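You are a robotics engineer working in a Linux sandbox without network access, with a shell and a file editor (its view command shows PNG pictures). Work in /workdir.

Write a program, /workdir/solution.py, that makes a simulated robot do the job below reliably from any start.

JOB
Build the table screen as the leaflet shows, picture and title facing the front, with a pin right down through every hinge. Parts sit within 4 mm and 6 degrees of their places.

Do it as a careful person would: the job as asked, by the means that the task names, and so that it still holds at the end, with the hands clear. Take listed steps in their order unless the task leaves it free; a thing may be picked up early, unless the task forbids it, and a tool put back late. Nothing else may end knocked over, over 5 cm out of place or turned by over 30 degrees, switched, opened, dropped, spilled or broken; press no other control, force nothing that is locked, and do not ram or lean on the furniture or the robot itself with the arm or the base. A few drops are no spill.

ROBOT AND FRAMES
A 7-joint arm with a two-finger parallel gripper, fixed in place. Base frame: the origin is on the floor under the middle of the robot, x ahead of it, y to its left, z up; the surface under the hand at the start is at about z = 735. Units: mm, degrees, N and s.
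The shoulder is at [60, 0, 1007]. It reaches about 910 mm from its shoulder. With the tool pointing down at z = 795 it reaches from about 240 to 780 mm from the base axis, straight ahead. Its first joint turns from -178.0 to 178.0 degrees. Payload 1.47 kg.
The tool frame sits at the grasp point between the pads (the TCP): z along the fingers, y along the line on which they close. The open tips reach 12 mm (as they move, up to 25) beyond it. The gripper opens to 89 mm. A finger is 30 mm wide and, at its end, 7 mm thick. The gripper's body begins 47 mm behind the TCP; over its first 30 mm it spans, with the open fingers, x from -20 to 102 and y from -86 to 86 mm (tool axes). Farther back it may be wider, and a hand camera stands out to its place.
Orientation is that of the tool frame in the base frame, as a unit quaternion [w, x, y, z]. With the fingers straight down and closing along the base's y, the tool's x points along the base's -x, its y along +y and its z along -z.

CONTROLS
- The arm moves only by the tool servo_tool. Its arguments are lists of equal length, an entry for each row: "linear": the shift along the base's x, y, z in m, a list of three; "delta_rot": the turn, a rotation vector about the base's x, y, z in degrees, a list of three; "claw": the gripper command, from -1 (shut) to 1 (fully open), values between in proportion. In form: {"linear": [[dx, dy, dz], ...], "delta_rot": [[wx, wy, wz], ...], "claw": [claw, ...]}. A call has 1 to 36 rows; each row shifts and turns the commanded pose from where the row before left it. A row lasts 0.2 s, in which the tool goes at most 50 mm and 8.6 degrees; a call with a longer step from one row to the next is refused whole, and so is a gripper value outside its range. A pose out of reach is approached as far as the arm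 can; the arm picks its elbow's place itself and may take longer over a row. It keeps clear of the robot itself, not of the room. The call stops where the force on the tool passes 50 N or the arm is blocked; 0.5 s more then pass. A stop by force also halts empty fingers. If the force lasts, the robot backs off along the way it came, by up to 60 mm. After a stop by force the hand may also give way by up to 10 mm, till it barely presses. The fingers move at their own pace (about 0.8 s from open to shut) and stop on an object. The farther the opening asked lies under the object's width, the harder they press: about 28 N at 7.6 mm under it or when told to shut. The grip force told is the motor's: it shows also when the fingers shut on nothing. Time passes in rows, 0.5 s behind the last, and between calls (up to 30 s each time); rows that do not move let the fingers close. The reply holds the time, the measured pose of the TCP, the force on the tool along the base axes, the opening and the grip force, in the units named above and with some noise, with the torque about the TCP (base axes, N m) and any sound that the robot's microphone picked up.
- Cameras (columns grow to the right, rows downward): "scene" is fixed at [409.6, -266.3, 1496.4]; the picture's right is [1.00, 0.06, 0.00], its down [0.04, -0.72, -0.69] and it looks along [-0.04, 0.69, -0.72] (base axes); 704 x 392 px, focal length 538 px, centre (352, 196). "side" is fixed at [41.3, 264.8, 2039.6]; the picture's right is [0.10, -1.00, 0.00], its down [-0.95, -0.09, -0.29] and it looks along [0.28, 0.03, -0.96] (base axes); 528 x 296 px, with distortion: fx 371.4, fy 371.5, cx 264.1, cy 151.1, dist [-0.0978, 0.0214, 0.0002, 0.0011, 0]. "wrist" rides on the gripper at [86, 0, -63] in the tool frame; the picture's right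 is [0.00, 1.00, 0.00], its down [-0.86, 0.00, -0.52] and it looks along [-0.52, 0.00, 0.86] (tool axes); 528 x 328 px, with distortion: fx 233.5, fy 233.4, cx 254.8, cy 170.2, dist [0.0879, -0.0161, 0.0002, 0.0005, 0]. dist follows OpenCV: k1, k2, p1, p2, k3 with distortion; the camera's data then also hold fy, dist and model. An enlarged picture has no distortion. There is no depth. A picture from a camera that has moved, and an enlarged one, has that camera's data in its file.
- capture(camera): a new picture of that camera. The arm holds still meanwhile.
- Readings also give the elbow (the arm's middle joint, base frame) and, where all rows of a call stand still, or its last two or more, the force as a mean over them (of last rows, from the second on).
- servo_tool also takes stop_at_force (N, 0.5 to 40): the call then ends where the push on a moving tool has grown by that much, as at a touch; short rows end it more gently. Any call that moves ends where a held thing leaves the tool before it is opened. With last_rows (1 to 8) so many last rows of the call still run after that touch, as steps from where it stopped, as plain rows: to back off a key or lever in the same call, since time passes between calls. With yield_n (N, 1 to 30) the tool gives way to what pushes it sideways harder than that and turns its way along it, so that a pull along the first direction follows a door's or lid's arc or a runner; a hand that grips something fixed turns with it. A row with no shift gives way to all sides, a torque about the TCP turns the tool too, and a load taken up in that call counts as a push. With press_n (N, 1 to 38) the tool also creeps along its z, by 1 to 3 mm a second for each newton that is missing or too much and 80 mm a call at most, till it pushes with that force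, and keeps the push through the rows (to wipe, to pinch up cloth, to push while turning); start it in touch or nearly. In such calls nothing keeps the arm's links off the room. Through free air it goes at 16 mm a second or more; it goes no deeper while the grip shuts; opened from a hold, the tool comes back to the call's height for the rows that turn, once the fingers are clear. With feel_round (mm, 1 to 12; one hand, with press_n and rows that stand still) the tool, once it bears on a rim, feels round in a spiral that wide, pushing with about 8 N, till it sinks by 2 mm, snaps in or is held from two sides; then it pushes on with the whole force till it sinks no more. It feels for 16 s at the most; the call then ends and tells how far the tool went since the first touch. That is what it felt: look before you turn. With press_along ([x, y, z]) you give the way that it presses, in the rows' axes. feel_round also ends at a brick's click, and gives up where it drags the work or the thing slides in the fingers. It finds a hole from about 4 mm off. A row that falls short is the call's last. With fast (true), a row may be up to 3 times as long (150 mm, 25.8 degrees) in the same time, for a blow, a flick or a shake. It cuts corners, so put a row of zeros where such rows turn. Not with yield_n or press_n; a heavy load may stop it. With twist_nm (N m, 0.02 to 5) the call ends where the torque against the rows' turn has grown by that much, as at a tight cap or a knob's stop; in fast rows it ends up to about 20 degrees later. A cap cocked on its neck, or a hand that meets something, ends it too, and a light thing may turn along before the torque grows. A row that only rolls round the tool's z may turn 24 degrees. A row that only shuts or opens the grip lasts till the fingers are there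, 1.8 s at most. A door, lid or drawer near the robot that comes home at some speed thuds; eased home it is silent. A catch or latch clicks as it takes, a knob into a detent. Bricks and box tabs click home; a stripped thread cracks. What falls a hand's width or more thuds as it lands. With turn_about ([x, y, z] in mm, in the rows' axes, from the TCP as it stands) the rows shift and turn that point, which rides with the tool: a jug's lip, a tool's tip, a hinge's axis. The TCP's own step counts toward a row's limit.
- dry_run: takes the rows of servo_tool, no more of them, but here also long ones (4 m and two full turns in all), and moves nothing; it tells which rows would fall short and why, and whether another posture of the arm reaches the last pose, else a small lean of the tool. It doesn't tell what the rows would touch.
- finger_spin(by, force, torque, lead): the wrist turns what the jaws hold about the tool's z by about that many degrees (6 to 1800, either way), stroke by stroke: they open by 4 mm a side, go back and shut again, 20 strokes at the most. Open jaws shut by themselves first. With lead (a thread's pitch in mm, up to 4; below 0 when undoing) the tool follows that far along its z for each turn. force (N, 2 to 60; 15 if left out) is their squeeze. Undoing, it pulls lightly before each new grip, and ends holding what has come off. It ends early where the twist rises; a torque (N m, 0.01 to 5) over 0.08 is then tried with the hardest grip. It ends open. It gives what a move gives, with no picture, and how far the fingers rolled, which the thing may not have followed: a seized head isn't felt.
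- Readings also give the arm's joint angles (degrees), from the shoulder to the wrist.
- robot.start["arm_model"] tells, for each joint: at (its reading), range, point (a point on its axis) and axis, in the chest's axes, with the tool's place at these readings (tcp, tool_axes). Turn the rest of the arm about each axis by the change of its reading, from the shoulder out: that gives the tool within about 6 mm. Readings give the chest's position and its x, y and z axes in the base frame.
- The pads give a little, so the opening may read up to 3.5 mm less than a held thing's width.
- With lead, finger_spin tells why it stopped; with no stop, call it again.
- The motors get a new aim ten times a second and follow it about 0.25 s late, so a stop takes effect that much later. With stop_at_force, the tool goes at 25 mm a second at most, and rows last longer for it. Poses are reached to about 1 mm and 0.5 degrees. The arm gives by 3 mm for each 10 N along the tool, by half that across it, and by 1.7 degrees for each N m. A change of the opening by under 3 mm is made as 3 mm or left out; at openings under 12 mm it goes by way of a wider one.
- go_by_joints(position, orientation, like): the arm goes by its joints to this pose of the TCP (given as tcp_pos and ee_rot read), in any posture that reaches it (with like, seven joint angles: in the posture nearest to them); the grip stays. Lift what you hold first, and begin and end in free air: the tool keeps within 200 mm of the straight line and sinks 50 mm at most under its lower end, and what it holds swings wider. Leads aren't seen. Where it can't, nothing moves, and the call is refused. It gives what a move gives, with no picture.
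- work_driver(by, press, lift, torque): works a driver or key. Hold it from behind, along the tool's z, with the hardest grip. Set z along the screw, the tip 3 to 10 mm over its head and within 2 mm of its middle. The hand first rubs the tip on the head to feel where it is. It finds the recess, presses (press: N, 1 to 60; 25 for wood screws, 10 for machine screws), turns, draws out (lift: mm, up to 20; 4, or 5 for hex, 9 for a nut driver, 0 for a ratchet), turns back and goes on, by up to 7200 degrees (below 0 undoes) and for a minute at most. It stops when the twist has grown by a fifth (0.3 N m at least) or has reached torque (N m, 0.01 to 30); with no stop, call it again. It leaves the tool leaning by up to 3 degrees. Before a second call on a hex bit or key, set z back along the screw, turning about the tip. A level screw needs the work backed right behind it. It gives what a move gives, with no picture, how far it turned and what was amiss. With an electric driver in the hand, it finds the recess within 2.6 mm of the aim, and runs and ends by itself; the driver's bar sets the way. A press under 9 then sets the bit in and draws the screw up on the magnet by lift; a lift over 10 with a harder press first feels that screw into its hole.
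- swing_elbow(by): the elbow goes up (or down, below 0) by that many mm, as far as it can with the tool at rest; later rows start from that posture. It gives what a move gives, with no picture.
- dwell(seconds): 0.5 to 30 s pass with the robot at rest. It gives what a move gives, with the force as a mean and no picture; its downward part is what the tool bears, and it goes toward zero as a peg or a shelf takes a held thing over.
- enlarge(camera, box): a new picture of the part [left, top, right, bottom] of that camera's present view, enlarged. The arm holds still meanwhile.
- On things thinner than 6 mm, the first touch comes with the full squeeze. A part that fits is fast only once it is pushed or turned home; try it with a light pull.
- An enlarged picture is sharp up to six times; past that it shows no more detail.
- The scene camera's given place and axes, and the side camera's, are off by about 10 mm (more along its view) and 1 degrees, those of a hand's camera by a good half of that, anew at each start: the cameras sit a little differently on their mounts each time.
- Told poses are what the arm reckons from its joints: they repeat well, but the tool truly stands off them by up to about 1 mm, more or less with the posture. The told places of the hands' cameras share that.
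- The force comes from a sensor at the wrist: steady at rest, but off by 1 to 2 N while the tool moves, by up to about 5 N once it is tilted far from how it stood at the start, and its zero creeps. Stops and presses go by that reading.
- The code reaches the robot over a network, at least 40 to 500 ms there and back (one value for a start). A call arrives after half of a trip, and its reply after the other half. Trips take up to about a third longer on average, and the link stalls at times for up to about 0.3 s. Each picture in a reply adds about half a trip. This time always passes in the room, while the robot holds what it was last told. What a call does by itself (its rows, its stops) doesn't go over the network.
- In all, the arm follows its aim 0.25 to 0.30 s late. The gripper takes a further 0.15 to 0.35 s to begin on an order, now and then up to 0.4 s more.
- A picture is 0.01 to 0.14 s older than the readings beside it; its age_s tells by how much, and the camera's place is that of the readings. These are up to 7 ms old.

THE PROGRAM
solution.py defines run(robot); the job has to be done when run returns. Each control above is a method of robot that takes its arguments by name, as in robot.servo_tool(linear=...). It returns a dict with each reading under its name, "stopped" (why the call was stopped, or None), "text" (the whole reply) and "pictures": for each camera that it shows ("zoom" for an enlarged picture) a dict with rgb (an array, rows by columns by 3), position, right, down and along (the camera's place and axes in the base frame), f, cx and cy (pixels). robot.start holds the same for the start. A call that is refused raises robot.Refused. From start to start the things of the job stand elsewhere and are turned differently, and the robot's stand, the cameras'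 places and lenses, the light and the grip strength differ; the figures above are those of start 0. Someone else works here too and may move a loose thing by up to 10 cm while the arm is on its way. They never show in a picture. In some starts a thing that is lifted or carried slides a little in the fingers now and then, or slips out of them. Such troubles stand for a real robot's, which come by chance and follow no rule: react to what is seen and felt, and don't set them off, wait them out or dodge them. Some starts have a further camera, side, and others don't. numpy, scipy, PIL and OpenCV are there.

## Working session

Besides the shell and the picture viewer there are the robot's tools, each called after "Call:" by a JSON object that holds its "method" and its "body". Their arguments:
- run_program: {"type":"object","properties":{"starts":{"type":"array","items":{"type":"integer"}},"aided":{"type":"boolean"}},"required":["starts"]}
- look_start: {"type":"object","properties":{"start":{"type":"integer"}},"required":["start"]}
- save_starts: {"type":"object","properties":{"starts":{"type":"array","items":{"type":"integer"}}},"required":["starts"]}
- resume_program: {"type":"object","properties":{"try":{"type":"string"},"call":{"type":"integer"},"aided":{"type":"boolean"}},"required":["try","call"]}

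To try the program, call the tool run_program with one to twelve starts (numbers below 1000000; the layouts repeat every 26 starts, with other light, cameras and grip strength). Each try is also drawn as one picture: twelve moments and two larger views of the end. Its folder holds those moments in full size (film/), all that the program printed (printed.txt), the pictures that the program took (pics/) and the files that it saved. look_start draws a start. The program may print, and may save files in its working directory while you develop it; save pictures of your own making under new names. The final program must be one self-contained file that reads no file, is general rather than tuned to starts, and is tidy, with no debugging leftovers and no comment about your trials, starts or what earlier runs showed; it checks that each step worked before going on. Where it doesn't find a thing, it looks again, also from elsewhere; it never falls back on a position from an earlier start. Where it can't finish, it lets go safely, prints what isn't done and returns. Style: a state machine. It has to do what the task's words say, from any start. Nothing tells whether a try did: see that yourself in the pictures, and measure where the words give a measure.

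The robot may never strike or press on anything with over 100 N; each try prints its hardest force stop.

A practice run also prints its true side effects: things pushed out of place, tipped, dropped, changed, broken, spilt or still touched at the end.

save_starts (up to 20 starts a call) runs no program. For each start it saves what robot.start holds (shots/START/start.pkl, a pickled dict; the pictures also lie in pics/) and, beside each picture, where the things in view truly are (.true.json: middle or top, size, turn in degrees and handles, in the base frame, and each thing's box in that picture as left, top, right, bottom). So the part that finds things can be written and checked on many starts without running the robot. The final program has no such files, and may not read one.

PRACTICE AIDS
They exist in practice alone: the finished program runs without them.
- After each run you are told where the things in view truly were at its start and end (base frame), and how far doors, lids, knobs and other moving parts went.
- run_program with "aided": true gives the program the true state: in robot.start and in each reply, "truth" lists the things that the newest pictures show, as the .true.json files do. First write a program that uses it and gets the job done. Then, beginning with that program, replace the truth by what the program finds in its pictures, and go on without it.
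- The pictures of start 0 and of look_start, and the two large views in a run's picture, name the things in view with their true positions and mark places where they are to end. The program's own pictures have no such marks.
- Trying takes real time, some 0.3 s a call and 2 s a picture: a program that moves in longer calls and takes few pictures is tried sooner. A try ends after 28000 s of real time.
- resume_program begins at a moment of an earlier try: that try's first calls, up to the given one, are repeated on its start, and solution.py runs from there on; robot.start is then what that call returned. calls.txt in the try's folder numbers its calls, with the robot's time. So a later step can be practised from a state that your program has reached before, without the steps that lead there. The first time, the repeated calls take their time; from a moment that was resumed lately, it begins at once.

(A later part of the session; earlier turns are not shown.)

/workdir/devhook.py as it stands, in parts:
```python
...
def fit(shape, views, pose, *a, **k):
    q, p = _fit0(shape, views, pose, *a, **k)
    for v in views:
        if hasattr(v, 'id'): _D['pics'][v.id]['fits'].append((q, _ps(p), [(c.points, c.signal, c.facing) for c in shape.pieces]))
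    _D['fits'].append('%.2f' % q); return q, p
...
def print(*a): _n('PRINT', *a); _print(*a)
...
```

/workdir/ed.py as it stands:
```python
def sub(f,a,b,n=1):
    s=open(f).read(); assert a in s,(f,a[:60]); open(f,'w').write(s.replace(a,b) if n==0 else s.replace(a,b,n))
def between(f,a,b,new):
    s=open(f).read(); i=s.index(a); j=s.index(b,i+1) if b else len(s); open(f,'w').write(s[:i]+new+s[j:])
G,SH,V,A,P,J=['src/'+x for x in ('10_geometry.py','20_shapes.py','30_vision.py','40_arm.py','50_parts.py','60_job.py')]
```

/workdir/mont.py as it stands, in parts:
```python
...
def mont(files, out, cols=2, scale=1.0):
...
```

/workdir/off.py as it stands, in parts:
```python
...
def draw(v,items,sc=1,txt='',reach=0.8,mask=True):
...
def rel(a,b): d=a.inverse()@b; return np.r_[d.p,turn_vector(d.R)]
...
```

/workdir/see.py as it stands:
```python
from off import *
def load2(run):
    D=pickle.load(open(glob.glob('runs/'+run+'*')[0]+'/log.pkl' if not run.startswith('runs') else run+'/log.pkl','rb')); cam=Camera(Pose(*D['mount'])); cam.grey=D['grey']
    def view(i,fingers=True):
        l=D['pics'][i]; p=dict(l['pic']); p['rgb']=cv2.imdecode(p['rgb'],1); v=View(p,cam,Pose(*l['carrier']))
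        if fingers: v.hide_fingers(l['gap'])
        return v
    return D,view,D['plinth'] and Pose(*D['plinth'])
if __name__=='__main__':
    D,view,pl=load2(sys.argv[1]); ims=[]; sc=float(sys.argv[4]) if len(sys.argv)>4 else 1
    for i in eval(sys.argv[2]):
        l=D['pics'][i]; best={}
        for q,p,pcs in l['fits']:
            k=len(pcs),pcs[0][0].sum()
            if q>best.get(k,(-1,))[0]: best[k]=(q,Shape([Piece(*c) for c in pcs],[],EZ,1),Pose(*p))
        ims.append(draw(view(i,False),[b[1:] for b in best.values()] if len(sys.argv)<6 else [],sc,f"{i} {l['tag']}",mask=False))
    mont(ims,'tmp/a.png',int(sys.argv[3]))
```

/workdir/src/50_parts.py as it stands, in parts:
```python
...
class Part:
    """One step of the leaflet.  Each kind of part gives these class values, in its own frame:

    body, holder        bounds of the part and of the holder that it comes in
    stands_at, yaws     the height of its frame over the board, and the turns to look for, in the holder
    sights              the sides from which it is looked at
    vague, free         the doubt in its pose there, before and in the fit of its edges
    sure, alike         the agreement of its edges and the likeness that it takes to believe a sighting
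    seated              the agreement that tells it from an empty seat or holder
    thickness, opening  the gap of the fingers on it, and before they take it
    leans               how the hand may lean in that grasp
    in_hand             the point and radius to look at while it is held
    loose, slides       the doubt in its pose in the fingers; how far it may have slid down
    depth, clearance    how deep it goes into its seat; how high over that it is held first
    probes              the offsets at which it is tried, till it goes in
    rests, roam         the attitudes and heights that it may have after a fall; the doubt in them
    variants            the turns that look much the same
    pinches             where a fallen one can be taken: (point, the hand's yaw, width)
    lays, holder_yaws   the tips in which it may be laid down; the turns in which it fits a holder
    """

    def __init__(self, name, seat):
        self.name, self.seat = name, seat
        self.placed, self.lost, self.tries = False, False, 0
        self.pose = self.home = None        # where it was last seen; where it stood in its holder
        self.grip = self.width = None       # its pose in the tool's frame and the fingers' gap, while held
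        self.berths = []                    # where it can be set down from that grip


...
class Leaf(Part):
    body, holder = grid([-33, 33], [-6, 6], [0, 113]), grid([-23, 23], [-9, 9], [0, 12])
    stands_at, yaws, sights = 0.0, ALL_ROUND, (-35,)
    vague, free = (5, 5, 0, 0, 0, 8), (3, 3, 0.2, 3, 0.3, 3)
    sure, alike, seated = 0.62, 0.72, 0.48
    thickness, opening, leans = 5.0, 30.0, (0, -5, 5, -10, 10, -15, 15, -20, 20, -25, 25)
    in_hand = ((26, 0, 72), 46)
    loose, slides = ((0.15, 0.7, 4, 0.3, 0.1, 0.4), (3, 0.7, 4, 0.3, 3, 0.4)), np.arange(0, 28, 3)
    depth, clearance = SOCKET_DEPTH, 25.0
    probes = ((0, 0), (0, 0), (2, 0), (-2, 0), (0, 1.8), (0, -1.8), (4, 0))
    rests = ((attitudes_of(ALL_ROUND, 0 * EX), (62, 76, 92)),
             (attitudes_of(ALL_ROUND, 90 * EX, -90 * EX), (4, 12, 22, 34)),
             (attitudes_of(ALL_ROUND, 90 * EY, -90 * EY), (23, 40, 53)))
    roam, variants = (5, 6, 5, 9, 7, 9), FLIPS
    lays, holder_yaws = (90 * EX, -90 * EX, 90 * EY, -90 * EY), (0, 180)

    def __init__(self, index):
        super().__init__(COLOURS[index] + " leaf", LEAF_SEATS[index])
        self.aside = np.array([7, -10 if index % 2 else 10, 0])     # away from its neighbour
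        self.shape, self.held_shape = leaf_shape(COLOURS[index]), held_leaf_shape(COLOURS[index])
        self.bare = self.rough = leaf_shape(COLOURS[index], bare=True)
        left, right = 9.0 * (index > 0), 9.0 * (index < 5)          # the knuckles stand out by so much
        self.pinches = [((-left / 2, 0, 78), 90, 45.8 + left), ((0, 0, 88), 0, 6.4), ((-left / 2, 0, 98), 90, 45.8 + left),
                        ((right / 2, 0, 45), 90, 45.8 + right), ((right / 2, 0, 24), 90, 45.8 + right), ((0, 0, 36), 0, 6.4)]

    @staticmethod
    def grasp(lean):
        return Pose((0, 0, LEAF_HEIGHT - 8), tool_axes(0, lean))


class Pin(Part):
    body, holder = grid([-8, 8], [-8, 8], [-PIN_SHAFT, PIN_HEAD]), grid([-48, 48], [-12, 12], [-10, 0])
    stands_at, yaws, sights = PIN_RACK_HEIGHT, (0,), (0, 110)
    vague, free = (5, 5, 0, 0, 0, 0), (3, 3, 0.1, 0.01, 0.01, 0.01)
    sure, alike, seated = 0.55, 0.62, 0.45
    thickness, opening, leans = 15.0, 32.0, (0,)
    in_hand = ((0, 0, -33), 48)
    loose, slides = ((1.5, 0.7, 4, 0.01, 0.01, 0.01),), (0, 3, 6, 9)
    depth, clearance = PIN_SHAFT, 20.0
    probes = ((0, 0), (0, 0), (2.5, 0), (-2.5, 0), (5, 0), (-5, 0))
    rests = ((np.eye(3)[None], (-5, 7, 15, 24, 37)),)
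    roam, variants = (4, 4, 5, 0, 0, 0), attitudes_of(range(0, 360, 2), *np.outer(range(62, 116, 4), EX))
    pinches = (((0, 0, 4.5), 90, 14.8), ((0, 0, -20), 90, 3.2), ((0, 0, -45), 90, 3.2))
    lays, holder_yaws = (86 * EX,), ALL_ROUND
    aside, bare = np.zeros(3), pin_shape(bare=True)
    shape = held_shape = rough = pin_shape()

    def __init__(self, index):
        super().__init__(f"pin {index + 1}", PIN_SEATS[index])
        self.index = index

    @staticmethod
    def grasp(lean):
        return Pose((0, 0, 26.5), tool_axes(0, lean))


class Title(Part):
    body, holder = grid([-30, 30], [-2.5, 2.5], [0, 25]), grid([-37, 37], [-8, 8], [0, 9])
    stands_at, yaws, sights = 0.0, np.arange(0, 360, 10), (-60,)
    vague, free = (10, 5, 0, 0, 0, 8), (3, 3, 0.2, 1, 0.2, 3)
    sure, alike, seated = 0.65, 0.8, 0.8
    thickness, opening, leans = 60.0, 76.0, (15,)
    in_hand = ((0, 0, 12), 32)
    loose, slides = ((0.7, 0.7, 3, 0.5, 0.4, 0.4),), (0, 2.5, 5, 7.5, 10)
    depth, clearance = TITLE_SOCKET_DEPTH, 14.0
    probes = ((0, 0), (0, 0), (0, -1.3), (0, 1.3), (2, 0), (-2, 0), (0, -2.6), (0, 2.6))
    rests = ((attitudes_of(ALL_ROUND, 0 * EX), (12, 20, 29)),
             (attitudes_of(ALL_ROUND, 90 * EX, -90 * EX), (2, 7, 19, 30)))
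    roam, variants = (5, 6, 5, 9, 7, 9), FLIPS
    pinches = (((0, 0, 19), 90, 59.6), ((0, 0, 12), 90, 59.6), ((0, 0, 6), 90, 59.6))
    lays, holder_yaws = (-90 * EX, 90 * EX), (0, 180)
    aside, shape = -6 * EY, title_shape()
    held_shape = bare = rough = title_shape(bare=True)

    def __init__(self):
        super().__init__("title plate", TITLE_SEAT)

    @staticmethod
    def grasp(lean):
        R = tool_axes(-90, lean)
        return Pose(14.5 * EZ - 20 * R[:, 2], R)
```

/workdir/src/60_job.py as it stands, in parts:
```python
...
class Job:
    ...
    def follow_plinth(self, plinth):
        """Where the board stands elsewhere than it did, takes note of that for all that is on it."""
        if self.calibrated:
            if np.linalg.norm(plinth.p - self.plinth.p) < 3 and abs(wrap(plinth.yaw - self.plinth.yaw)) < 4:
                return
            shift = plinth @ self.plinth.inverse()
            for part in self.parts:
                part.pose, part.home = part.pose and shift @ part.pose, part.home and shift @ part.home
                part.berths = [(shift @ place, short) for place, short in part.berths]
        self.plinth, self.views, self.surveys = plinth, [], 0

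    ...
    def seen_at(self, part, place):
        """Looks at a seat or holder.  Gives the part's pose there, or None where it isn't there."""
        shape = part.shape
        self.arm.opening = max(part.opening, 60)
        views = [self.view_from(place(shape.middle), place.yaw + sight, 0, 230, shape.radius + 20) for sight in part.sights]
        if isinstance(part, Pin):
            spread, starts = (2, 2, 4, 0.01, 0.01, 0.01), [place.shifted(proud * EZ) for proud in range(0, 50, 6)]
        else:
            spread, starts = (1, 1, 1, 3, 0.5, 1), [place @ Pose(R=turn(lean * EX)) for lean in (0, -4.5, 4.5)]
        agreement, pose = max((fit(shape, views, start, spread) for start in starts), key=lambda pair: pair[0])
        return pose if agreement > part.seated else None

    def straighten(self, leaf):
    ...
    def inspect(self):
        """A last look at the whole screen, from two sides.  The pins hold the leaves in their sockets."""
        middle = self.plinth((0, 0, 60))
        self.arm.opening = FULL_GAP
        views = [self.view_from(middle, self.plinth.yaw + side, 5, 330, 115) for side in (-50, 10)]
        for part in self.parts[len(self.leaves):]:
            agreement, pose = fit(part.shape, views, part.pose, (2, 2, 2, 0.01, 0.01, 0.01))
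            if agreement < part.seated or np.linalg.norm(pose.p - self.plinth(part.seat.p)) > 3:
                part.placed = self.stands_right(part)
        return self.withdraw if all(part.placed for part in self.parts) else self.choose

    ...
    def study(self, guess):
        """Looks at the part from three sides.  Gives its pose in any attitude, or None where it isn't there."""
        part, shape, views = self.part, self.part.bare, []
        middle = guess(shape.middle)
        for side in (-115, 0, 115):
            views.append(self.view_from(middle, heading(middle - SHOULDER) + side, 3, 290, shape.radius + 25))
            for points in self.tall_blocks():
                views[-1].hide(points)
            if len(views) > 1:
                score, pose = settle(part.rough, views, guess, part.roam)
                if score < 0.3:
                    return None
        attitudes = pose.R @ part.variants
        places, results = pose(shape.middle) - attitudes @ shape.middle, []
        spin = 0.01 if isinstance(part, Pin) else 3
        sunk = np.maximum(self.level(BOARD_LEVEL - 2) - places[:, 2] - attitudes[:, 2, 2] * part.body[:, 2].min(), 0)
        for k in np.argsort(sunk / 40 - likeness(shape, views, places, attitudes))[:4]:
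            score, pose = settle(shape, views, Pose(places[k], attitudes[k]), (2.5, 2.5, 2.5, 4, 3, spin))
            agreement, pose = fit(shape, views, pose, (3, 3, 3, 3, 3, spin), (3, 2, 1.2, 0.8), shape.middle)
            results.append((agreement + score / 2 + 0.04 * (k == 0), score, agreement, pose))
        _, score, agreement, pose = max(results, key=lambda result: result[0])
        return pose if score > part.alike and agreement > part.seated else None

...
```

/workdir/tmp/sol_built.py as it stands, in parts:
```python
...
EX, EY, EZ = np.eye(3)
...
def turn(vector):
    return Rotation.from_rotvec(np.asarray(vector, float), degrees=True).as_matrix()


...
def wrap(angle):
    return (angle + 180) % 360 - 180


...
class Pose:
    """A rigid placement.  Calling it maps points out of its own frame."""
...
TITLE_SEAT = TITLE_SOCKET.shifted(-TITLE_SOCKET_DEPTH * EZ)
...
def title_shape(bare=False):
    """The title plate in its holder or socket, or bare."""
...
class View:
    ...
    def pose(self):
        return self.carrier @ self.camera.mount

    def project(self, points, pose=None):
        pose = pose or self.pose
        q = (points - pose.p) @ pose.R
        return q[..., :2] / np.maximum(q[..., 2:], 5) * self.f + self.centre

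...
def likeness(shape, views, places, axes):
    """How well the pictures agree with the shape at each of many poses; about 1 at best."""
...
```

Call:
{"method": "run_program", "body": {"starts": [79,80,81,82], "aided": true}}

```text
start 79: the program ran to its end; ended at 893 s after 387 calls; force stops 0; side effects: none; picture: runs/028_start79/film.png
truly, at the start (base frame, mm): purple screen leaf middle [563.0, 130.0, 803.0], turned -45.0 degrees; blue screen leaf middle [210.0, 603.0, 803.0], turned -45.0 degrees; teal screen leaf middle [680.0, 133.0, 803.0], turned -45.0 degrees; green screen leaf middle [334.0, 607.0, 803.0], turned -45.0 degrees; orange screen leaf middle [206.0, 486.0, 803.0], turned -45.0 degrees; red screen leaf middle [677.0, 263.0, 803.0], turned -45.0 degrees; hinge pin middle [268.0, 392.0, 797.0], turned -45.0 degrees; hinge pin middle [295.0, 366.0, 797.0], turned -45.0 degrees; hinge pin middle [322.0, 339.0, 797.0], turned -45.0 degrees; hinge pin middle [349.0, 312.0, 797.0], turned -45.0 degrees; hinge pin middle [375.0, 285.0, 797.0], turned -45.0 degrees; title plate middle [461.0, 211.0, 759.0], turned -45.0 degrees; screen board middle [450.0, 377.0, 782.0], turned -45.0 degrees
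truly, at the end (base frame, mm): purple screen leaf middle [410.0, 510.0, 821.0], turned -69.0 degrees; blue screen leaf middle [444.0, 478.0, 821.0], turned -20.0 degrees; teal screen leaf middle [480.0, 442.0, 821.0], turned -70.0 degrees; green screen leaf middle [516.0, 407.0, 821.0], turned -19.0 degrees; orange screen leaf middle [552.0, 370.0, 821.0], turned -70.0 degrees; red screen leaf middle [584.0, 336.0, 821.0], turned -19.0 degrees; hinge pin middle [418.0, 488.0, 845.0], turned -44.0 degrees; hinge pin middle [490.0, 417.0, 845.0], turned -48.0 degrees; hinge pin middle [562.0, 344.0, 845.0], turned -45.0 degrees; hinge pin middle [471.0, 469.0, 845.0], turned -44.0 degrees; hinge pin middle [543.0, 397.0, 845.0], turned -45.0 degrees; title plate middle [466.0, 393.0, 777.0], turned -45.0 degrees; slate plinth middle [489.0, 416.0, 762.0], turned -45.0 degrees; screen leaflet middle [690.0, 572.0, 868.0], turned -49.0 degrees; screen board middle [450.0, 377.0, 782.0], turned -45.0 degrees; yellow duster middle [891.0, 335.0, 751.0], its own corners [[929.0, 336.0, 736.0], [923.0, 408.0, 744.0], [906.0, 375.0, 762.0], [895.0, 215.0, 736.0]], 30% lying open
carry: dropped
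carry: dropped
carry: dropped
The screen is built.

start 80: the program ran to its end; ended at 2580 s after 903 calls; force stops 0; side effects: none; picture: runs/028_start80/film.png
truly, at the start (base frame, mm): purple screen leaf middle [563.0, 130.0, 803.0], turned -45.0 degrees; blue screen leaf middle [210.0, 603.0, 803.0], turned -45.0 degrees; teal screen leaf middle [680.0, 133.0, 803.0], turned -45.0 degrees; green screen leaf middle [334.0, 607.0, 803.0], turned -45.0 degrees; orange screen leaf middle [206.0, 486.0, 803.0], turned -45.0 degrees; red screen leaf middle [677.0, 263.0, 803.0], turned -45.0 degrees; hinge pin middle [268.0, 392.0, 797.0], turned -45.0 degrees; hinge pin middle [295.0, 366.0, 797.0], turned -45.0 degrees; hinge pin middle [322.0, 339.0, 797.0], turned -45.0 degrees; hinge pin middle [349.0, 312.0, 797.0], turned -45.0 degrees; hinge pin middle [375.0, 285.0, 797.0], turned -45.0 degrees; title plate middle [461.0, 211.0, 759.0], turned -45.0 degrees; screen board middle [450.0, 377.0, 782.0], turned -45.0 degrees; slate plinth middle [489.0, 416.0, 762.0], turned -45.0 degrees
truly, at the end (base frame, mm): purple screen leaf middle [410.0, 510.0, 821.0], turned -70.0 degrees; blue screen leaf middle [444.0, 478.0, 821.0], turned -19.0 degrees; teal screen leaf middle [480.0, 443.0, 821.0], turned -70.0 degrees; green screen leaf middle [516.0, 406.0, 821.0], turned -20.0 degrees; orange screen leaf middle [552.0, 370.0, 821.0], turned -70.0 degrees; red screen leaf middle [584.0, 336.0, 821.0], turned -20.0 degrees; hinge pin middle [418.0, 487.0, 845.0], turned -45.0 degrees; hinge pin middle [562.0, 344.0, 845.0], turned -45.0 degrees; hinge pin middle [489.0, 416.0, 845.0], turned -44.0 degrees; hinge pin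 middle [543.0, 397.0, 845.0], turned -45.0 degrees; hinge pin middle [470.0, 469.0, 845.0], turned -44.0 degrees; title plate middle [461.0, 210.0, 759.0], turned -45.0 degrees; slate plinth middle [489.0, 416.0, 762.0], turned -45.0 degrees; screen leaflet middle [645.0, 620.0, 868.0], turned -52.0 degrees; screen board middle [450.0, 377.0, 782.0], turned -45.0 degrees
carry: dropped
carry: dropped
carry: dropped
search: the arm fell short of its aim
search: the arm fell short of its aim
search: the arm fell short of its aim
search: the arm fell short of its aim
search: the arm fell short of its aim
Not done: title plate

start 81: the program ran to its end; ended at 903 s after 386 calls; force stops 0; side effects: none; picture: runs/028_start81/film.png
truly, at the start (base frame, mm): purple screen leaf middle [528.0, 165.0, 803.0], turned -45.0 degrees; blue screen leaf middle [175.0, 639.0, 803.0], turned -45.0 degrees; teal screen leaf middle [645.0, 168.0, 803.0], turned -45.0 degrees; green screen leaf middle [298.0, 642.0, 803.0], turned -45.0 degrees; orange screen leaf middle [171.0, 522.0, 803.0], turned -45.0 degrees; red screen leaf middle [642.0, 299.0, 803.0], turned -45.0 degrees; hinge pin middle [233.0, 428.0, 797.0], turned -45.0 degrees; hinge pin middle [260.0, 401.0, 797.0], turned -45.0 degrees; hinge pin middle [286.0, 374.0, 797.0], turned -45.0 degrees; hinge pin middle [313.0, 347.0, 797.0], turned -45.0 degrees; hinge pin middle [340.0, 320.0, 797.0], turned -45.0 degrees; title plate middle [426.0, 246.0, 759.0], turned -45.0 degrees
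truly, at the end (base frame, mm): purple screen leaf middle [375.0, 545.0, 821.0], turned -70.0 degrees; blue screen leaf middle [409.0, 514.0, 821.0], turned -20.0 degrees; teal screen leaf middle [445.0, 477.0, 821.0], turned -70.0 degrees; green screen leaf middle [481.0, 442.0, 821.0], turned -21.0 degrees; orange screen leaf middle [516.0, 406.0, 821.0], turned -69.0 degrees; red screen leaf middle [548.0, 371.0, 821.0], turned -21.0 degrees; hinge pin middle [383.0, 523.0, 845.0], turned -45.0 degrees; hinge pin middle [526.0, 380.0, 845.0], turned -45.0 degrees; hinge pin middle [455.0, 451.0, 845.0], turned -46.0 degrees; hinge pin middle [507.0, 432.0, 845.0], turned -44.0 degrees; hinge pin middle [436.0, 504.0, 845.0], turned -37.0 degrees; title plate middle [431.0, 428.0, 777.0], turned -45.0 degrees; slate plinth middle [454.0, 451.0, 762.0], turned -45.0 degrees; screen board middle [415.0, 412.0, 782.0], turned -45.0 degrees; screen leaflet middle [641.0, 633.0, 868.0], turned -44.0 degrees
carry: dropped
carry: dropped
carry: dropped
The screen is built.

start 82: the program ran to its end; ended at 1511 s after 740 calls; force stops 0; side effects: none; picture: runs/028_start82/film.png
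truly, at the start (base frame, mm): purple screen leaf middle [599.0, 94.0, 803.0], turned -45.0 degrees; blue screen leaf middle [245.0, 568.0, 803.0], turned -45.0 degrees; teal screen leaf middle [716.0, 98.0, 803.0], turned -45.0 degrees; green screen leaf middle [369.0, 571.0, 803.0], turned -45.0 degrees; orange screen leaf middle [242.0, 451.0, 803.0], turned -45.0 degrees; red screen leaf middle [712.0, 228.0, 803.0], turned -45.0 degrees; hinge pin middle [303.0, 357.0, 797.0], turned -45.0 degrees; hinge pin middle [330.0, 330.0, 797.0], turned -45.0 degrees; hinge pin middle [357.0, 303.0, 797.0], turned -45.0 degrees; hinge pin middle [384.0, 276.0, 797.0], turned -45.0 degrees; hinge pin middle [411.0, 250.0, 797.0], turned -45.0 degrees; title plate middle [496.0, 175.0, 759.0], turned -45.0 degrees; screen board middle [486.0, 342.0, 782.0], turned -45.0 degrees; slate plinth middle [525.0, 380.0, 762.0], turned -45.0 degrees
truly, at the end (base frame, mm): purple screen leaf middle [445.0, 475.0, 821.0], turned -70.0 degrees; blue screen leaf middle [479.0, 443.0, 821.0], turned -19.0 degrees; teal screen leaf middle [515.0, 407.0, 821.0], turned -71.0 degrees; green screen leaf middle [551.0, 371.0, 821.0], turned -20.0 degrees; orange screen leaf middle [587.0, 336.0, 821.0], turned -70.0 degrees; red screen leaf middle [618.0, 297.0, 821.0], turned -20.0 degrees; hinge pin middle [453.0, 452.0, 845.0], turned -49.0 degrees; hinge pin middle [525.0, 381.0, 845.0], turned -52.0 degrees; hinge pin middle [506.0, 434.0, 845.0], turned -52.0 degrees; hinge pin middle [384.0, 277.0, 797.0], turned -56.0 degrees; hinge pin middle [349.0, 383.0, 752.0], turned -144.0 degrees; title plate middle [497.0, 175.0, 759.0], turned -45.0 degrees; screen board middle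 [486.0, 342.0, 782.0], turned -45.0 degrees; slate plinth middle [525.0, 381.0, 762.0], turned -45.0 degrees
carry: dropped
carry: dropped
insert: the seat of the pin 3 is not where it was
insert: the arm fell short of its aim
recover: the arm fell short of its aim
insert: the arm fell short of its aim
recover: the arm fell short of its aim
insert: the arm fell short of its aim
recover: the arm fell short of its aim
insert: the arm fell short of its aim
recover: the arm fell short of its aim
Not done: pin 3, pin 4, pin 5, title plate
```

```bash
cd /workdir && for s in 79 81; do grep "DROP\|STUDY\|seen title" runs/028_start$s/notes.txt | sed 's/  */ /g;s/array//g' | cut -c1-230; done; echo; echo 80; grep -A8 "DROP title" runs/028_start80/notes.txt | sed 's/  */ /g;s/array//g' | cut -c1-250; grep "seen title" runs/028_start80/notes.txt | cut -c1-120
```

```text
 236.5 DROP green leaf 17 [-244.7 25. -13. ]
 274.5 STUDY green leaf #29 [s1.14 s1.25 s1.26 0.83 s1.19 0.72 s0.89 0.42 s0.80 0.42] [-244.8 25. 32.2] (([-244.6, 25.2, 32.6]), 0.1, ([-0., -0., 1.]), ([0., 1., 0.])) TRUE [-0.8 -0.8 -1. ] tilt 0
 606.2 DROP pin 4 12 [ 12.3 -173.4 63.4]
 792.8 DROP title plate 38 [ 125.4 -165.2 8.2]
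 815.9 seen title plate #75 [0.63 0.29 0.61] None None 
 832.7 STUDY title plate #78 [s0.77 s0.74 s0.76 0.31 s0.66 0.48 s0.74 0.48 s0.65 0.25] [ 124.9 -164.8 -18. ] None 
 845.4 seen title plate #79 [0.98 0.97 0.99] 0.3 [ 0. -0.1 -0.1 0.7 0. 0.3] TRUE [-1. -1. -0.7] tilt 0
 884.5 seen title plate #81 [0.96 0.96 0.96] 0.6 [-0.3 0.6 -0.2 0.3 -0. -0.2] TRUE [-0.3 -0.8 -0.6] tilt 0
 190.0 DROP teal leaf 39 [335.1 -65.3 9.4]
 231.3 STUDY teal leaf #26 [s1.22 s1.21 s1.22 0.78 s1.24 0.68 s0.76 0.45 s0.87 0.47] [335.5 -65.1 32.2] (([334.8, -59. , 31.8]), 6.3, ([-0. , 0.1, 1. ]), ([ 0. , 1. , -0.1])) TRUE [0.2 0.3 0.4] tilt 6
 552.6 DROP pin 3 36 [ -64.1 -173.7 87.4]
 793.5 DROP title plate 11 [ 124.9 -165. -18.2]
 817.5 seen title plate #75 [0.65 0.61 0.65] None None 
 834.3 STUDY title plate #78 [s0.66 s0.61 s0.69 0.45 s0.68 0.44 s0.73 0.34 s0.75 0.20] [ 124.4 -164.7 -18. ] None 
 847.2 seen title plate #79 [0.99 0.99 0.99] 0.3 [-0.1 0.3 0. 0.4 -0.1 0. ] TRUE [-0.7 -0.2 -0.2] tilt 0
 894.8 seen title plate #81 [0.97 0.96 0.97] 0.5 [ 0.2 0.2 -0.3 0.2 0.1 0.1] TRUE [-0.4 0.3 0.2] tilt 0

80
 848.2 DROP title plate 13 [ 124.3 -165.3 -17.4]
 855.4 PRINT carry: dropped
 863.8 UNTWIST [26.5, -11.5, 1.0, 113.1, 0.1, 78.3, 89.8]
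 867.2 SIGHT #75 [s0.82 s0.70 0.85] [-0.1 1.2 -0. 0. 0. -0.5]
 873.0 seen title plate #76 [0.59 0.60 0.62] None None 
 890.9 STUDY title plate #79 [s0.81 s0.76 s0.80 0.34 s0.64 0.36 s0.75 0.42 s0.66 0.32] [ 124.6 -165. -18. ] None 
 904.0 seen title plate #80 [0.72 0.74 0.71] None None 
 958.6 STRAYS #88 [c0.40,0.40,0.39,0.37,0.25,0.23,0.18,0.17 c0.35,0.32,0.31,0.27,0.25,0.25,0.25,0.22] [(356, 100, -1), (132, -164, -1), (316, 100, -1), (408, 100, -1)]
 986.3 STUDY title plate #91 [s0.45 s0.34 s0.36 0.17 s0.36 0.18 s-0.09 0.04 s0.17 0.03] [356. 100. -1.] None 
 873.0    seen title plate #76 [0.59 0.60 0.62] None None 
 904.0    seen title plate #80 [0.72 0.74 0.71] None None 
1171.1    seen title plate #113 [0.72 0.66 0.70] None None 
1332.7    seen title plate #132 [0.70 0.66 0.70] None None 
1609.1    seen title plate #168 [0.69 0.66 0.69] None None 
1821.3    seen title plate #193 [0.70 0.67 0.69] None None 
1984.3    seen title plate #212 [0.71 0.70 0.71] None None 
2235.4    seen title plate #245 [0.70 0.67 0.70] None None 
2449.1    seen title plate #270 [0.70 0.66 0.69] None None 
```

```bash
cd /workdir && sed 's/  */ /g;s/array//g' runs/028_start82/notes.txt | awk 'NR>22' | cut -c1-250 | head -64
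```

```text
 329.9 PRINT carry: dropped
 338.1 UNTWIST [13.6, -11.8, 4.9, 113.3, 0.9, 78.2, 64.2]
 341.1 SIGHT #31 [s0.79 s0.67 0.78] [-0.4 1.2 -0. 0. -0. -0.5]
 344.6 seen red leaf #32 [0.24 0.24 0.16] None None 
 361.2 STUDY red leaf #35 [s0.90 s0.91 s0.90 0.83 s0.75 0.55 s0.77 0.56 s0.70 0.54] [245.2 24.4 32.1] (([244.8, 24.8, 31.8]), 0.3, ([ 0., -0., 1.]), ([0., 1., 0.])) TRUE [ 1.2 -0.8 0.4] tilt 0
 389.2 measure #36 [0.79 0.79 0.79 0.79 0.79 0.19 0.12 0.14 0.14 0.07 1.00] slid [-0.3 -0.1 -0.2 -0.1 0.2 0.1] seat [ 0.2 -0. -0. ] TRUE [ 0.2 -1.1 1.1] tilt 0
 406.4 seen red leaf #37 [0.90 0.45 0.29] 1.3 [ 0.6 -0.5 0.7 0.2 0.2 0.4] TRUE [-0.5 0. -0.5] tilt 0
 410.0 seen purple leaf #38 [0.66 0.24 0.30] 0.6 [ 0.1 -0.2 0.5 0. 0. 0.2] TRUE [-0.2 0.7 -0.3] tilt 0
 413.4 seen blue leaf #39 [0.67 0.27 0.17] 0.4 [-0.4 -0.1 -0.4 -0.1 0.5 0.1] TRUE [0.8 0.1 0.6] tilt 0
 417.6 examine pin 1 #40 [c0.64,0.59,0.56,0.55,0.53 s0.86 0.63] [-140. -172. 52.] [-141. -173.1 52. 0. 0. -0. ] TRUE [ 0.7 -0.2 0.2] tilt 0
 436.4 measure #41 [1.00 1.00 1.00 0.24 0.92] slid [-0.7 0. -1.4 -0.1 0.2 0.1] seat [ 0.7 0.5 -0.2] TRUE [ 1.3 -0.2 1.3] tilt 0
 459.0 seen pin 1 #43 [0.72 0.71 0.28 0.06 0.09 0.06 0.00 0.00 0.08] 1.0 [ 0.8 0.6 0. -0. -0. 0. ] TRUE [ 0.6 -0.2 0.2] tilt 0
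 467.0 seen teal leaf #44 [0.67 0.25 0.30] 0.5 [-0.2 -0. 0. -0.2 -0.2 0.3] TRUE [ 0.8 -0.4 0.1] tilt 0
 472.0 examine pin 2 #45 [c0.59,0.56,0.55,0.53,0.52 s0.00 0.00] [ 0. -60. 52.] None 
 474.4 examine pin 2 #46 [s0.85 0.75] [ -64. -172. 52.] [ -64.7 -173. 52. -0. -0. 0. ] TRUE [ 0.7 -0.5 0.2] tilt 0
 493.4 measure #47 [0.97 0.97 0.32 0.29 0.92] slid [-1.3 0. -1.2 -0.1 0.2 0. ] seat [ 0.3 0.3 -0.1] TRUE [1.4 0.2 1.5] tilt 1
 516.1 seen pin 2 #49 [0.73 0.73 0.24 0.06 0.07 0.07 0.06 0.00 0.11] 1.0 [ 0.9 0.5 0.1 0. 0. -0. ] TRUE [ 0.1 -0.6 0. ] tilt 0
 522.3 seen green leaf #50 [0.68 0.27 0.26] 0.5 [-0.6 -0.4 -0.2 0.1 0.5 0.4] TRUE [ 0.2 -0.2 0.3] tilt 0
 526.8 examine pin 3 #51 [c0.55,0.53,0.52,0.43,0.42 s0.86 0.69] [-104. -172. 52.] [-102.9 -172.8 52. -0. 0. -0. ] TRUE [ 0.8 -0.6 0.2] tilt 0
 543.1 DROP pin 3 21 [-102.8 -173.1 72.7]
 549.0 PRINT carry: dropped
 555.8 UNTWIST [49.2, -11.5, 1.5, 113.0, 0.2, 78.4, 89.7]
 558.9 SIGHT #52 [s0.80 s0.72 0.75] [-4. -0.4 -0. 0. -0. -0.4]
 567.6 seen pin 3 #54 [0.16 0.11 0.12 0.08 0.08 0.03 0.03 0.04 0.02] None None 
 594.6 survey #58 []
 598.8 seen green leaf #59 [0.74 0.32 0.20] 2.9 [ 1.4 -0.8 -1.6 0. 0.8 0.9] TRUE [ 1.6 -1.1 1.8] tilt 0
 603.5 examine pin 3 #60 [c0.60,0.57,0.53,0.43,0.40 s0.87 0.61] [-102.9 -172.8 52. ] [ -97.9 -173.4 51.9 -0. 0. -0. ] TRUE [ 0.9 -0.2 0.2] tilt 0
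 622.1 measure #61 [0.95 0.95 0.22 0.27 0.91] slid [-0.5 0. -0.9 -0.1 0.2 0.1] seat [ 4.4 0.2 -1.2] TRUE [1. 0.2 1.4] tilt 0
 645.1 seen pin 3 #63 [0.12 0.12 0.07 0.06 0.10 0.10 0.04 0.05 0.03] None None 
 649.6 UNTWIST [39.6, -11.6, 1.4, 113.2, 0.2, 78.3, -8.9]
 654.6 seen green leaf #64 [0.58 0.28 0.20] 2.4 [ 0.1 -0.6 -2.3 -0.1 0.1 -0.5] TRUE [ 3.7 -1.3 2.5] tilt 0
 659.0 examine pin 3 #65 [c0.57,0.53,0.43,0.40,0.39 s0.02 0.10] [ -97.9 -173.4 51.9] None 
 661.4 examine pin 3 #66 [s0.88 0.80] [ 16. -172. 52.] [ 16.5 -172.6 52. -0. 0. -0. ] TRUE [ 0.3 -0. 0.2] tilt 0
 680.1 measure #67 [0.92 0.92 0.30 0.28 0.45] slid [-1. 0. -0.7 -0.1 0.3 0. ] seat [-1.3 -1.1 -2.3] TRUE [ 1.9 -0.5 0.9] tilt 0
 690.5 touch at [-2.2 -0.8 13. ] aim [-0.9 0.3 18.3]
 697.3 measure #68 [0.95 0.95 0.22 0.36 0.49] slid [-1.2 0. -0.9 -0.2 0.5 0. ] seat [ 2.2 -0.9 -2.3] TRUE [ 0.1 -0.1 0.7] tilt 2
 702.7 touch at [ 2.7 -0.2 76.6] aim [ 0.5 0.7 81.8]
 705.6 measure #69 [0.95 0.95 0.91 0.30 0.54] slid [-1.4 0. -1.1 -0.3 0.7 -0. ] seat [-1.2 -0.9 -2.3] TRUE [-0.7 0. 2.4] tilt 4
 715.5 touch at [ 0.7 -1.4 13.9] aim [-0.5 -0.6 19.2]
 722.3 measure #70 [0.97 0.97 0.20 0.18 0.55] slid [-1.6 -0. -1.4 -0.5 0.9 0. ] seat [ 1.7 0.1 -2.3] TRUE [-1.7 0.5 1.9] tilt 6
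 732.5 touch at [-1.1 1.5 13.5] aim [-0.3 1.4 18.7]
 739.3 measure #71 [0.95 0.95 0.93 0.31 0.54] slid [-1.5 0.1 -2.5 -0.7 1.2 0.1] seat [ 2.3 0.1 -2.3] TRUE [-1.2 0.1 2. ] tilt 6
 744.3 touch at [ 7.6 0.3 75.7] aim [ 0.4 0.2 81. ]
 747.3 measure #72 [0.95 0.95 0.93 0.25 0.50] slid [-1.6 0. -2.6 -0.9 1.4 0.1] seat [ 1.2 -0.1 -2.3] TRUE [-1.7 1.2 1.8] tilt 7
 757.6 touch at [-4.6 0.1 12.5] aim [-0.8 0.1 17.8]
 768.2 SWING tilt 2 roll 81 [34.0, -10.4, 1.7, 112.2, -0.7, 77.1, 81.1]
 772.9 BARE #73 [0.58 0.57 0.59 0.30] slid [-2.8 0.1 -3.7 -0.7 1.5 0.2] TRUE [-1. -0.3 2.8] tilt 6
 778.3 touch at [ 17.5 -173.1 27.6] aim [ 1. -0.4 78.6]
 781.4 BARE #74 [0.67 0.65 0.64 0.56] slid [-2.4 -0. -4. -0.9 3.8 0.2] TRUE [-0.1 0. 2.1] tilt 6
 786.9 touch at [ 16.3 -172. 27.5] aim [-0.2 0.8 78.5]
 790.0 BARE #75 [0.67 0.68 0.77 0.36] slid [-3. -0.2 -3.9 -1.5 8.2 0.2] TRUE [ 2.5 -0.1 2.6] tilt 5
 810.6 UNTWIST [30.3, -11.8, 5.0, 113.3, 1.0, 78.3, 89.1]
 810.6 SETDOWN pin 3 [ 16.5 -172.6 52. ] 0
 813.4 seen green leaf #76 [0.53 0.30 0.19] 1.9 [ 1. -0.6 -1.6 0.1 -0.1 -0.3] TRUE [ 3. -1.1 1.7] tilt 0
 817.4 examine pin 3 #77 [c0.53,0.43,0.40,0.39,0.35 s0.87 0.74] [ 16.5 -172.6 52. ] [ 16.8 -172. 52. -0. 0. -0. ] TRUE [ 0. -0.6 0.2] tilt 0
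 836.0 measure #78 [0.95 0.95 0.23 0.29 0.51] slid [-1.1 0. -1. -0.1 0.2 0. ] seat [-1.1 -1.2 -1.6] TRUE [1.4 0.1 0.9] tilt 0
 846.3 touch at [-1.7 0. 13.8] aim [-0.6 1.2 18.4]
 853.0 PRINT insert: the seat of the pin 3 is not where it was
 858.9 UNTWIST [37.4, -11.6, 2.0, 113.1, 0.4, 78.4, 87.5]
 861.6 SIGHT #80 [0.97 0.97 0.24 0.27 0.32 s0.67 s0.63 0.85] [ 4.4 1.3 0. 0. -0. 0.6]
 869.1 BARE #81 [0.87 0.87 0.84 0.54] slid [-1.8 0. -1.3 -0.3 3. 0.1] TRUE [ 1.9 -0.8 2. ] tilt 2
 874.0 touch at [ 16.7 -171.6 29.6] aim [-0.1 0.7 80.6]
 877.0 BARE #82 [0.93 0.90 0.88 0.62] slid [-1.7 -0.1 -2.2 -1. 3.2 0.1] TRUE [ 1.4 -0.3 0.9] tilt 1
 882.1 touch at [ 16.5 -171.9 28.8] aim [-0.3 0.3 79.9]
```

```bash
cd /workdir && grep "examine title" runs/028_start80/notes.txt | cut -c1-200; grep -H "examine title" runs/02*/notes.txt | grep -v None | grep "s1\.[0-9]* 0\.[0-8]" | sed 's/  */ /g' | cut -c1-200; python3 - <<'EOF'
from see import *
ims=[]
for run,i in (('028_start80',74),('028_start80',80),('028_start79',79)):
    D,view,pl=load2(run); l=D['pics'][i]; q,p,pcs=max(l['fits'],key=lambda f:f[0]); print(l['tag'],[round(f[0],2) for f in l['fits']])
    sh=Title().shape
    p=max((f for f in l['fits'] if abs(wrap(Pose(*f[1]).yaw+45))<20),key=lambda f:f[0])[1]
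    im=draw(view(i,False),[(sh,Pose(*p))],2,f'{run} {i}',mask=False); ims.append(im[130:530,250:850])
mont(ims,'tmp/a.png',3)
EOF
```

```text
 825.6 examine title plate #73 [c0.91,0.78,0.65,0.48,0.45 s0.07 0.00 s0.00 0.00] [328. 100. -30.] None 
 832.6 examine title plate #74 [s1.18 0.72 s1.02 0.93] [ 124. -164.  -30.] [ 124.6 -165.   -30.     1.    -0.    -0.1] TRUE [ 0.1  0.6 -0.4] tilt 0
runs/020_start2/notes.txt: 356.9 examine title plate #34 [s1.20 0.77 s0.94 0.96] [ 128. -164. -30.] [ 124.9 -164.9 -30. 0.1 0. -0.1] TRUE [-0.2 -0.2 -0.7] tilt 0
runs/028_start80/notes.txt: 832.6 examine title plate #74 [s1.18 0.72 s1.02 0.93] [ 124. -164. -30.] [ 124.6 -165. -30. 1. -0. -0.1] TRUE [ 0.1 0.6 -0.4] tilt 0
examine title plate [np.float64(0.72), np.float64(0.93)]
seen_at title plate [np.float64(0.72), np.float64(0.74), np.float64(0.71)]
seen_at title plate [np.float64(0.98), np.float64(0.97), np.float64(0.99)]
```

View /workdir/tmp/a.png

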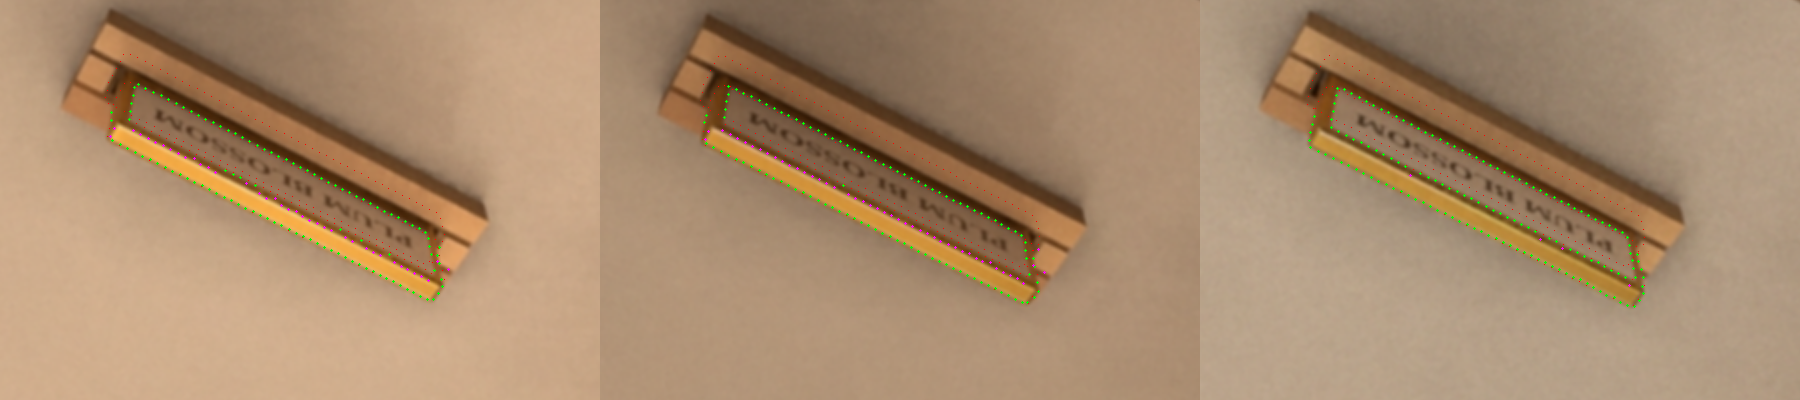

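```bash
cd /workdir && cat > t_e5.py <<'EOF'
from see import *
import collections
R=collections.defaultdict(list)
def shp(top):
    s=title_shape(); s.pieces[1].points[s.pieces[1].points[:,2]>20,2]=top; return s
for run in sorted(glob.glob('runs/02[0-8]*')):
    try: D,view,pl=load2(run)
    except Exception: continue
    if pl is None: continue
    home=pl@Pose((125,-165,-30)); seat=pl@TITLE_SEAT; n=0
    for i,l in enumerate(D['pics']):
        if not l['tag'].endswith('title plate') or l['tag'].split()[0] not in('examine','seen_at','seen_in_seat','check'): continue
        v=view(i); T=[t for t in l['truth'] if t['name'].startswith('title')]
        for name,at in(('home',home),('seat',seat)):
            if np.linalg.norm(v.project(at(16*EZ))-(264,164))>60: continue
            there=bool(T) and np.linalg.norm(at(12.4*EZ)-T[0]['centre'])<4
            n+=1
            if n>5: break
            for top in(23.4,23.9,24.3):
                a,p=max((fit(shp(top),[v],at@Pose(R=turn(k*EX)),(1,1,1,3,.5,1)) for k in(0,-4.5,4.5)),key=lambda r:r[0])
                R[name,there,top].append(np.r_[a,likeness(shp(top),[v],p.p[None],p.R)[0],rel(at,p)])
np.set_printoptions(precision=2)
for k,r in sorted(R.items()):
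    r=np.array(r); print(k,len(r),'agree',np.sort(r[:,0])[:4] if k[1] else np.sort(r[:,0])[-4:],'like %.2f..%.2f'%(r[:,1].min(),r[:,1].max()),r[:,2:].mean(0),r[:,2:].std(0))
EOF
timeout 570 python3 t_e5.py
```

```text
('home', np.False_, 23.4) 1 agree [0.57] like -0.26..-0.26 [ 0.83 -0.53 -0.16  5.55 -0.25  2.89] [0. 0. 0. 0. 0. 0.]
('home', np.False_, 23.9) 1 agree [0.56] like -0.25..-0.25 [ 0.87 -0.48 -0.08  6.07 -0.23  2.87] [0. 0. 0. 0. 0. 0.]
('home', np.False_, 24.3) 1 agree [0.56] like -0.25..-0.25 [ 0.92 -0.36 -0.2   6.55 -0.22  2.88] [0. 0. 0. 0. 0. 0.]
('home', np.True_, 23.4) 26 agree [0.7  0.71 0.72 0.74] like 1.02..1.16 [-0.14  0.16 -0.07  0.54  0.04  0.06] [0.49 0.22 0.25 0.27 0.06 0.18]
('home', np.True_, 23.9) 26 agree [0.68 0.69 0.7  0.71] like 1.01..1.18 [-0.09  0.12  0.09  0.71  0.02  0.04] [0.48 0.26 0.31 0.69 0.07 0.16]
('home', np.True_, 24.3) 26 agree [0.67 0.68 0.72 0.72] like 0.98..1.23 [-0.05  0.1   0.19  0.91  0.    0.03] [0.47 0.28 0.34 0.8  0.07 0.19]
('seat', np.False_, 23.4) 8 agree [0.63 0.64 0.65 0.66] like 0.27..0.50 [ 1.81 -0.07 -0.39 12.42  0.13  0.58] [1.05 0.55 0.79 1.99 0.16 0.86]
('seat', np.False_, 23.9) 8 agree [0.62 0.63 0.63 0.65] like 0.26..0.51 [ 1.82 -0.13 -0.52 11.65  0.16  0.59] [1.35 0.48 0.94 2.18 0.21 0.87]
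('seat', np.False_, 24.3) 8 agree [0.62 0.63 0.63 0.65] like 0.24..0.54 [ 2.24 -0.   -0.8  11.68  0.14  0.61] [1.3  0.52 0.89 2.01 0.22 0.84]
('seat', np.True_, 23.4) 12 agree [0.95 0.96 0.96 0.96] like 0.63..0.76 [-0.22  0.16 -0.22  0.03  0.1  -0.01] [0.33 0.22 0.17 0.34 0.05 0.12]
('seat', np.True_, 23.9) 12 agree [0.95 0.96 0.96 0.96] like 0.63..0.78 [-0.1   0.11  0.1   0.59  0.02 -0.05] [0.33 0.22 0.18 0.31 0.05 0.12]
('seat', np.True_, 24.3) 12 agree [0.95 0.95 0.95 0.96] like 0.63..0.76 [-0.01  0.09  0.33  1.05 -0.01 -0.08] [0.33 0.21 0.17 0.3  0.06 0.12]
```

```bash
cd /workdir && cat > e11.py <<'EOF'
from ed import *
sub(P,'''    sure, alike         the agreement of its edges and the likeness that it takes to believe a sighting
    seated              the agreement that tells it from an empty seat or holder
''','''    sure, alike         what it takes to believe a sighting: the agreement if it stands; likeness and agreement if not
    seated              the sum of both that tells it from an empty seat or holder
''')
sub(P,"sure, alike, seated = 0.62, 0.72, 0.48","sure, alike, seated = 0.62, (0.72, 0.52), 0.9")
sub(P,"sure, alike, seated = 0.55, 0.62, 0.45","sure, alike, seated = 0.55, (0.62, 0.45), 0.9")
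sub(P,"sure, alike, seated = 0.65, 0.8, 0.8","sure, alike, seated = 0.63, (0.8, 0.63), 1.25")
sub(J,"        return pose if agreement > part.seated else None\n","        score = likeness(shape, views, pose.p[None], pose.R)[0]\n        return pose if agreement > 0.45 and score + agreement > part.seated else None\n")
sub(J,"return pose if score > part.alike and agreement > part.seated else None","return pose if score > part.alike[0] and agreement > part.alike[1] else None")
sub(J,"if agreement < part.seated or np.linalg","if agreement < 0.45 or np.linalg")
sub(J,'''        """Where the board stands elsewhere than it did, takes note of that for all that is on it."""''','''        """Where the board clearly stands elsewhere than it did, takes note of that for all that is on it."""''')
sub(J,"np.linalg.norm(plinth.p - self.plinth.p) < 3 and abs(wrap(plinth.yaw - self.plinth.yaw)) < 4","np.linalg.norm(plinth.p - self.plinth.p) < 12 and abs(wrap(plinth.yaw - self.plinth.yaw)) < 6")
EOF
python3 e11.py; sed 's/  */ /g;s/array//g' runs/028_start82/notes.txt | awk 'NR>86' | cut -c1-260 | grep -v "measure\|BARE\|seen green" | head -50
```

```text
 890.3 touch at [ 14.6 -172.6 28.5] aim [-0.5 -0.4 79.6]
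 898.5 touch at [ 19. -172. 28.6] aim [ 0.5 0.3 79.6]
 906.7 touch at [ 16.8 -174. 28. ] aim [ 0. -0.1 79.1]
 914.9 touch at [ 16.4 -170.4 28.5] aim [-0.4 0.2 79.5]
 923.1 touch at [ 14.1 -172.5 28.5] aim [ 0.7 -0.3 79.5]
 931.3 touch at [ 19.8 -172. 28.1] aim [-0.3 0.2 79.1]
 938.1 touch at [ 17. -172.2 28.1] aim [ 0.2 -0. 76.1]
 941.9 TEXT ['heard: thud'] [29.6, -10.5, 5.7, 127.3, -1.4, 59.0, 80.9]
 945.1 UNTWIST [28.7, -11.8, 5.2, 113.4, 1.0, 78.2, 79.8]
 945.1 SETDOWN pin 3 [ 16.8 -172. 52. ] 0
 976.7 survey #92 []
 985.0 examine pin 3 #94 [c0.56,0.47,0.41,0.40,0.36 s0.01 0.15] [ 16.8 -172. 52. ] None 
 986.9 examine pin 3 #95 [s0.85 0.76] [ -28. -176. 52.] [ -27.6 -173.9 52. 0. 0. -0. ] TRUE [ 0.9 -0.6 0.2] tilt 0
1009.0 PRINT insert: the arm fell short of its aim
1011.2 PRINT recover: the arm fell short of its aim
1015.7 UNTWIST [38.0, -11.5, 1.2, 113.2, 0.0, 78.4, 87.9]
1018.4 SIGHT #97 [s0.71 s0.57 0.92] [-0.7 -0.4 -0. -0. -0. 0. ]
1031.2 touch at [ -28. -173.4 28.5] aim [-0.3 0.7 79.6]
1045.8 touch at [ -28.1 -173.8 -49.2] aim [-0.4 0.3 1.9]
1054.5 UNTWIST [33.9, -11.6, 5.9, 113.1, 1.1, 78.3, 84.8]
1054.5 SETDOWN pin 3 [ -27.6 -173.9 52. ] 0
1061.2 examine pin 3 #101 [c0.47,0.41,0.40,0.36,0.33 s0.85 0.79] [ -27.6 -173.9 52. ] [ -27.1 -173.1 51.9 -0. 0. -0. ] TRUE [ 1.1 -0.7 0.2] tilt 0
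1083.2 PRINT insert: the arm fell short of its aim
1085.4 PRINT recover: the arm fell short of its aim
1089.9 UNTWIST [37.7, -11.6, 1.3, 113.2, 0.3, 78.4, 85.6]
1092.6 SIGHT #103 [s0.74 s0.58 0.96] [-0.3 -0.2 0. 0. -0. -0.1]
1105.6 touch at [ -27. -172.9 27.7] aim [ 0.1 0.4 78.8]
1114.1 touch at [ -26.7 -173.4 28.5] aim [ 0.4 -0.1 79.6]
1128.7 touch at [ -28.5 -173.3 -49.7] aim [ 0.3 -0.1 1.4]
1137.6 UNTWIST [33.4, -11.6, 6.3, 113.1, 1.4, 78.5, 84.0]
1137.6 SETDOWN pin 3 [ -27.1 -173.1 51.9] 0
1144.3 examine pin 3 #108 [c0.47,0.41,0.40,0.36,0.33 s0.86 0.85] [ -27.1 -173.1 51.9] [ -27.2 -173.1 51.9 -0. 0. -0. ] TRUE [ 1.2 -0.7 0.2] tilt 0
1165.9 touch at [ 0.6 0.4 90.4] aim [0.1 0.8 4.9]
1171.6 PRINT insert: the arm fell short of its aim
1173.8 PRINT recover: the arm fell short of its aim
1178.2 UNTWIST [37.5, -11.6, 1.6, 113.0, 0.2, 78.6, 85.7]
1181.1 SIGHT #111 [s0.70 s0.58 0.95] [-0.2 -0.1 0. 0. -0. -0.2]
1183.6 SWING tilt 1 roll 85 [36.8, -10.5, 3.5, 112.1, 0.1, 78.1, 84.7]
1193.8 touch at [ -27. -172.7 27.4] aim [ 0.1 0.6 78.5]
1202.3 touch at [ -27. -173.6 27.5] aim [ 0.2 -0.3 78.6]
1216.7 touch at [ -28.9 -173.2 -49.8] aim [-0. 0.1 1.2]
1225.8 UNTWIST [33.4, -11.7, 6.5, 113.2, 1.2, 78.4, 85.6]
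1225.8 SETDOWN pin 3 [ -27.2 -173.1 51.9] 0
1232.6 examine pin 3 #116 [c0.47,0.41,0.40,0.36,0.33 s0.86 0.80] [ -27.2 -173.1 51.9] [ -27.1 -172.7 51.9 -0. 0. -0. ] TRUE [ 0.4 -0.4 0.3] tilt 0
1254.4 PRINT insert: the arm fell short of its aim
1256.5 PRINT recover: the arm fell short of its aim
1261.0 UNTWIST [37.4, -11.4, 1.6, 112.9, 0.3, 78.6, 86.0]
1263.7 SIGHT #118 [s0.73 s0.58 0.90] [-0.2 -0.4 0. 0. -0. 0.1]
1276.5 touch at [ -27.1 -172.8 28.3] aim [-0.1 0.1 79.4]
1285.0 touch at [ -26.8 -172.4 28.4] aim [ 0.2 0.5 79.5]
```

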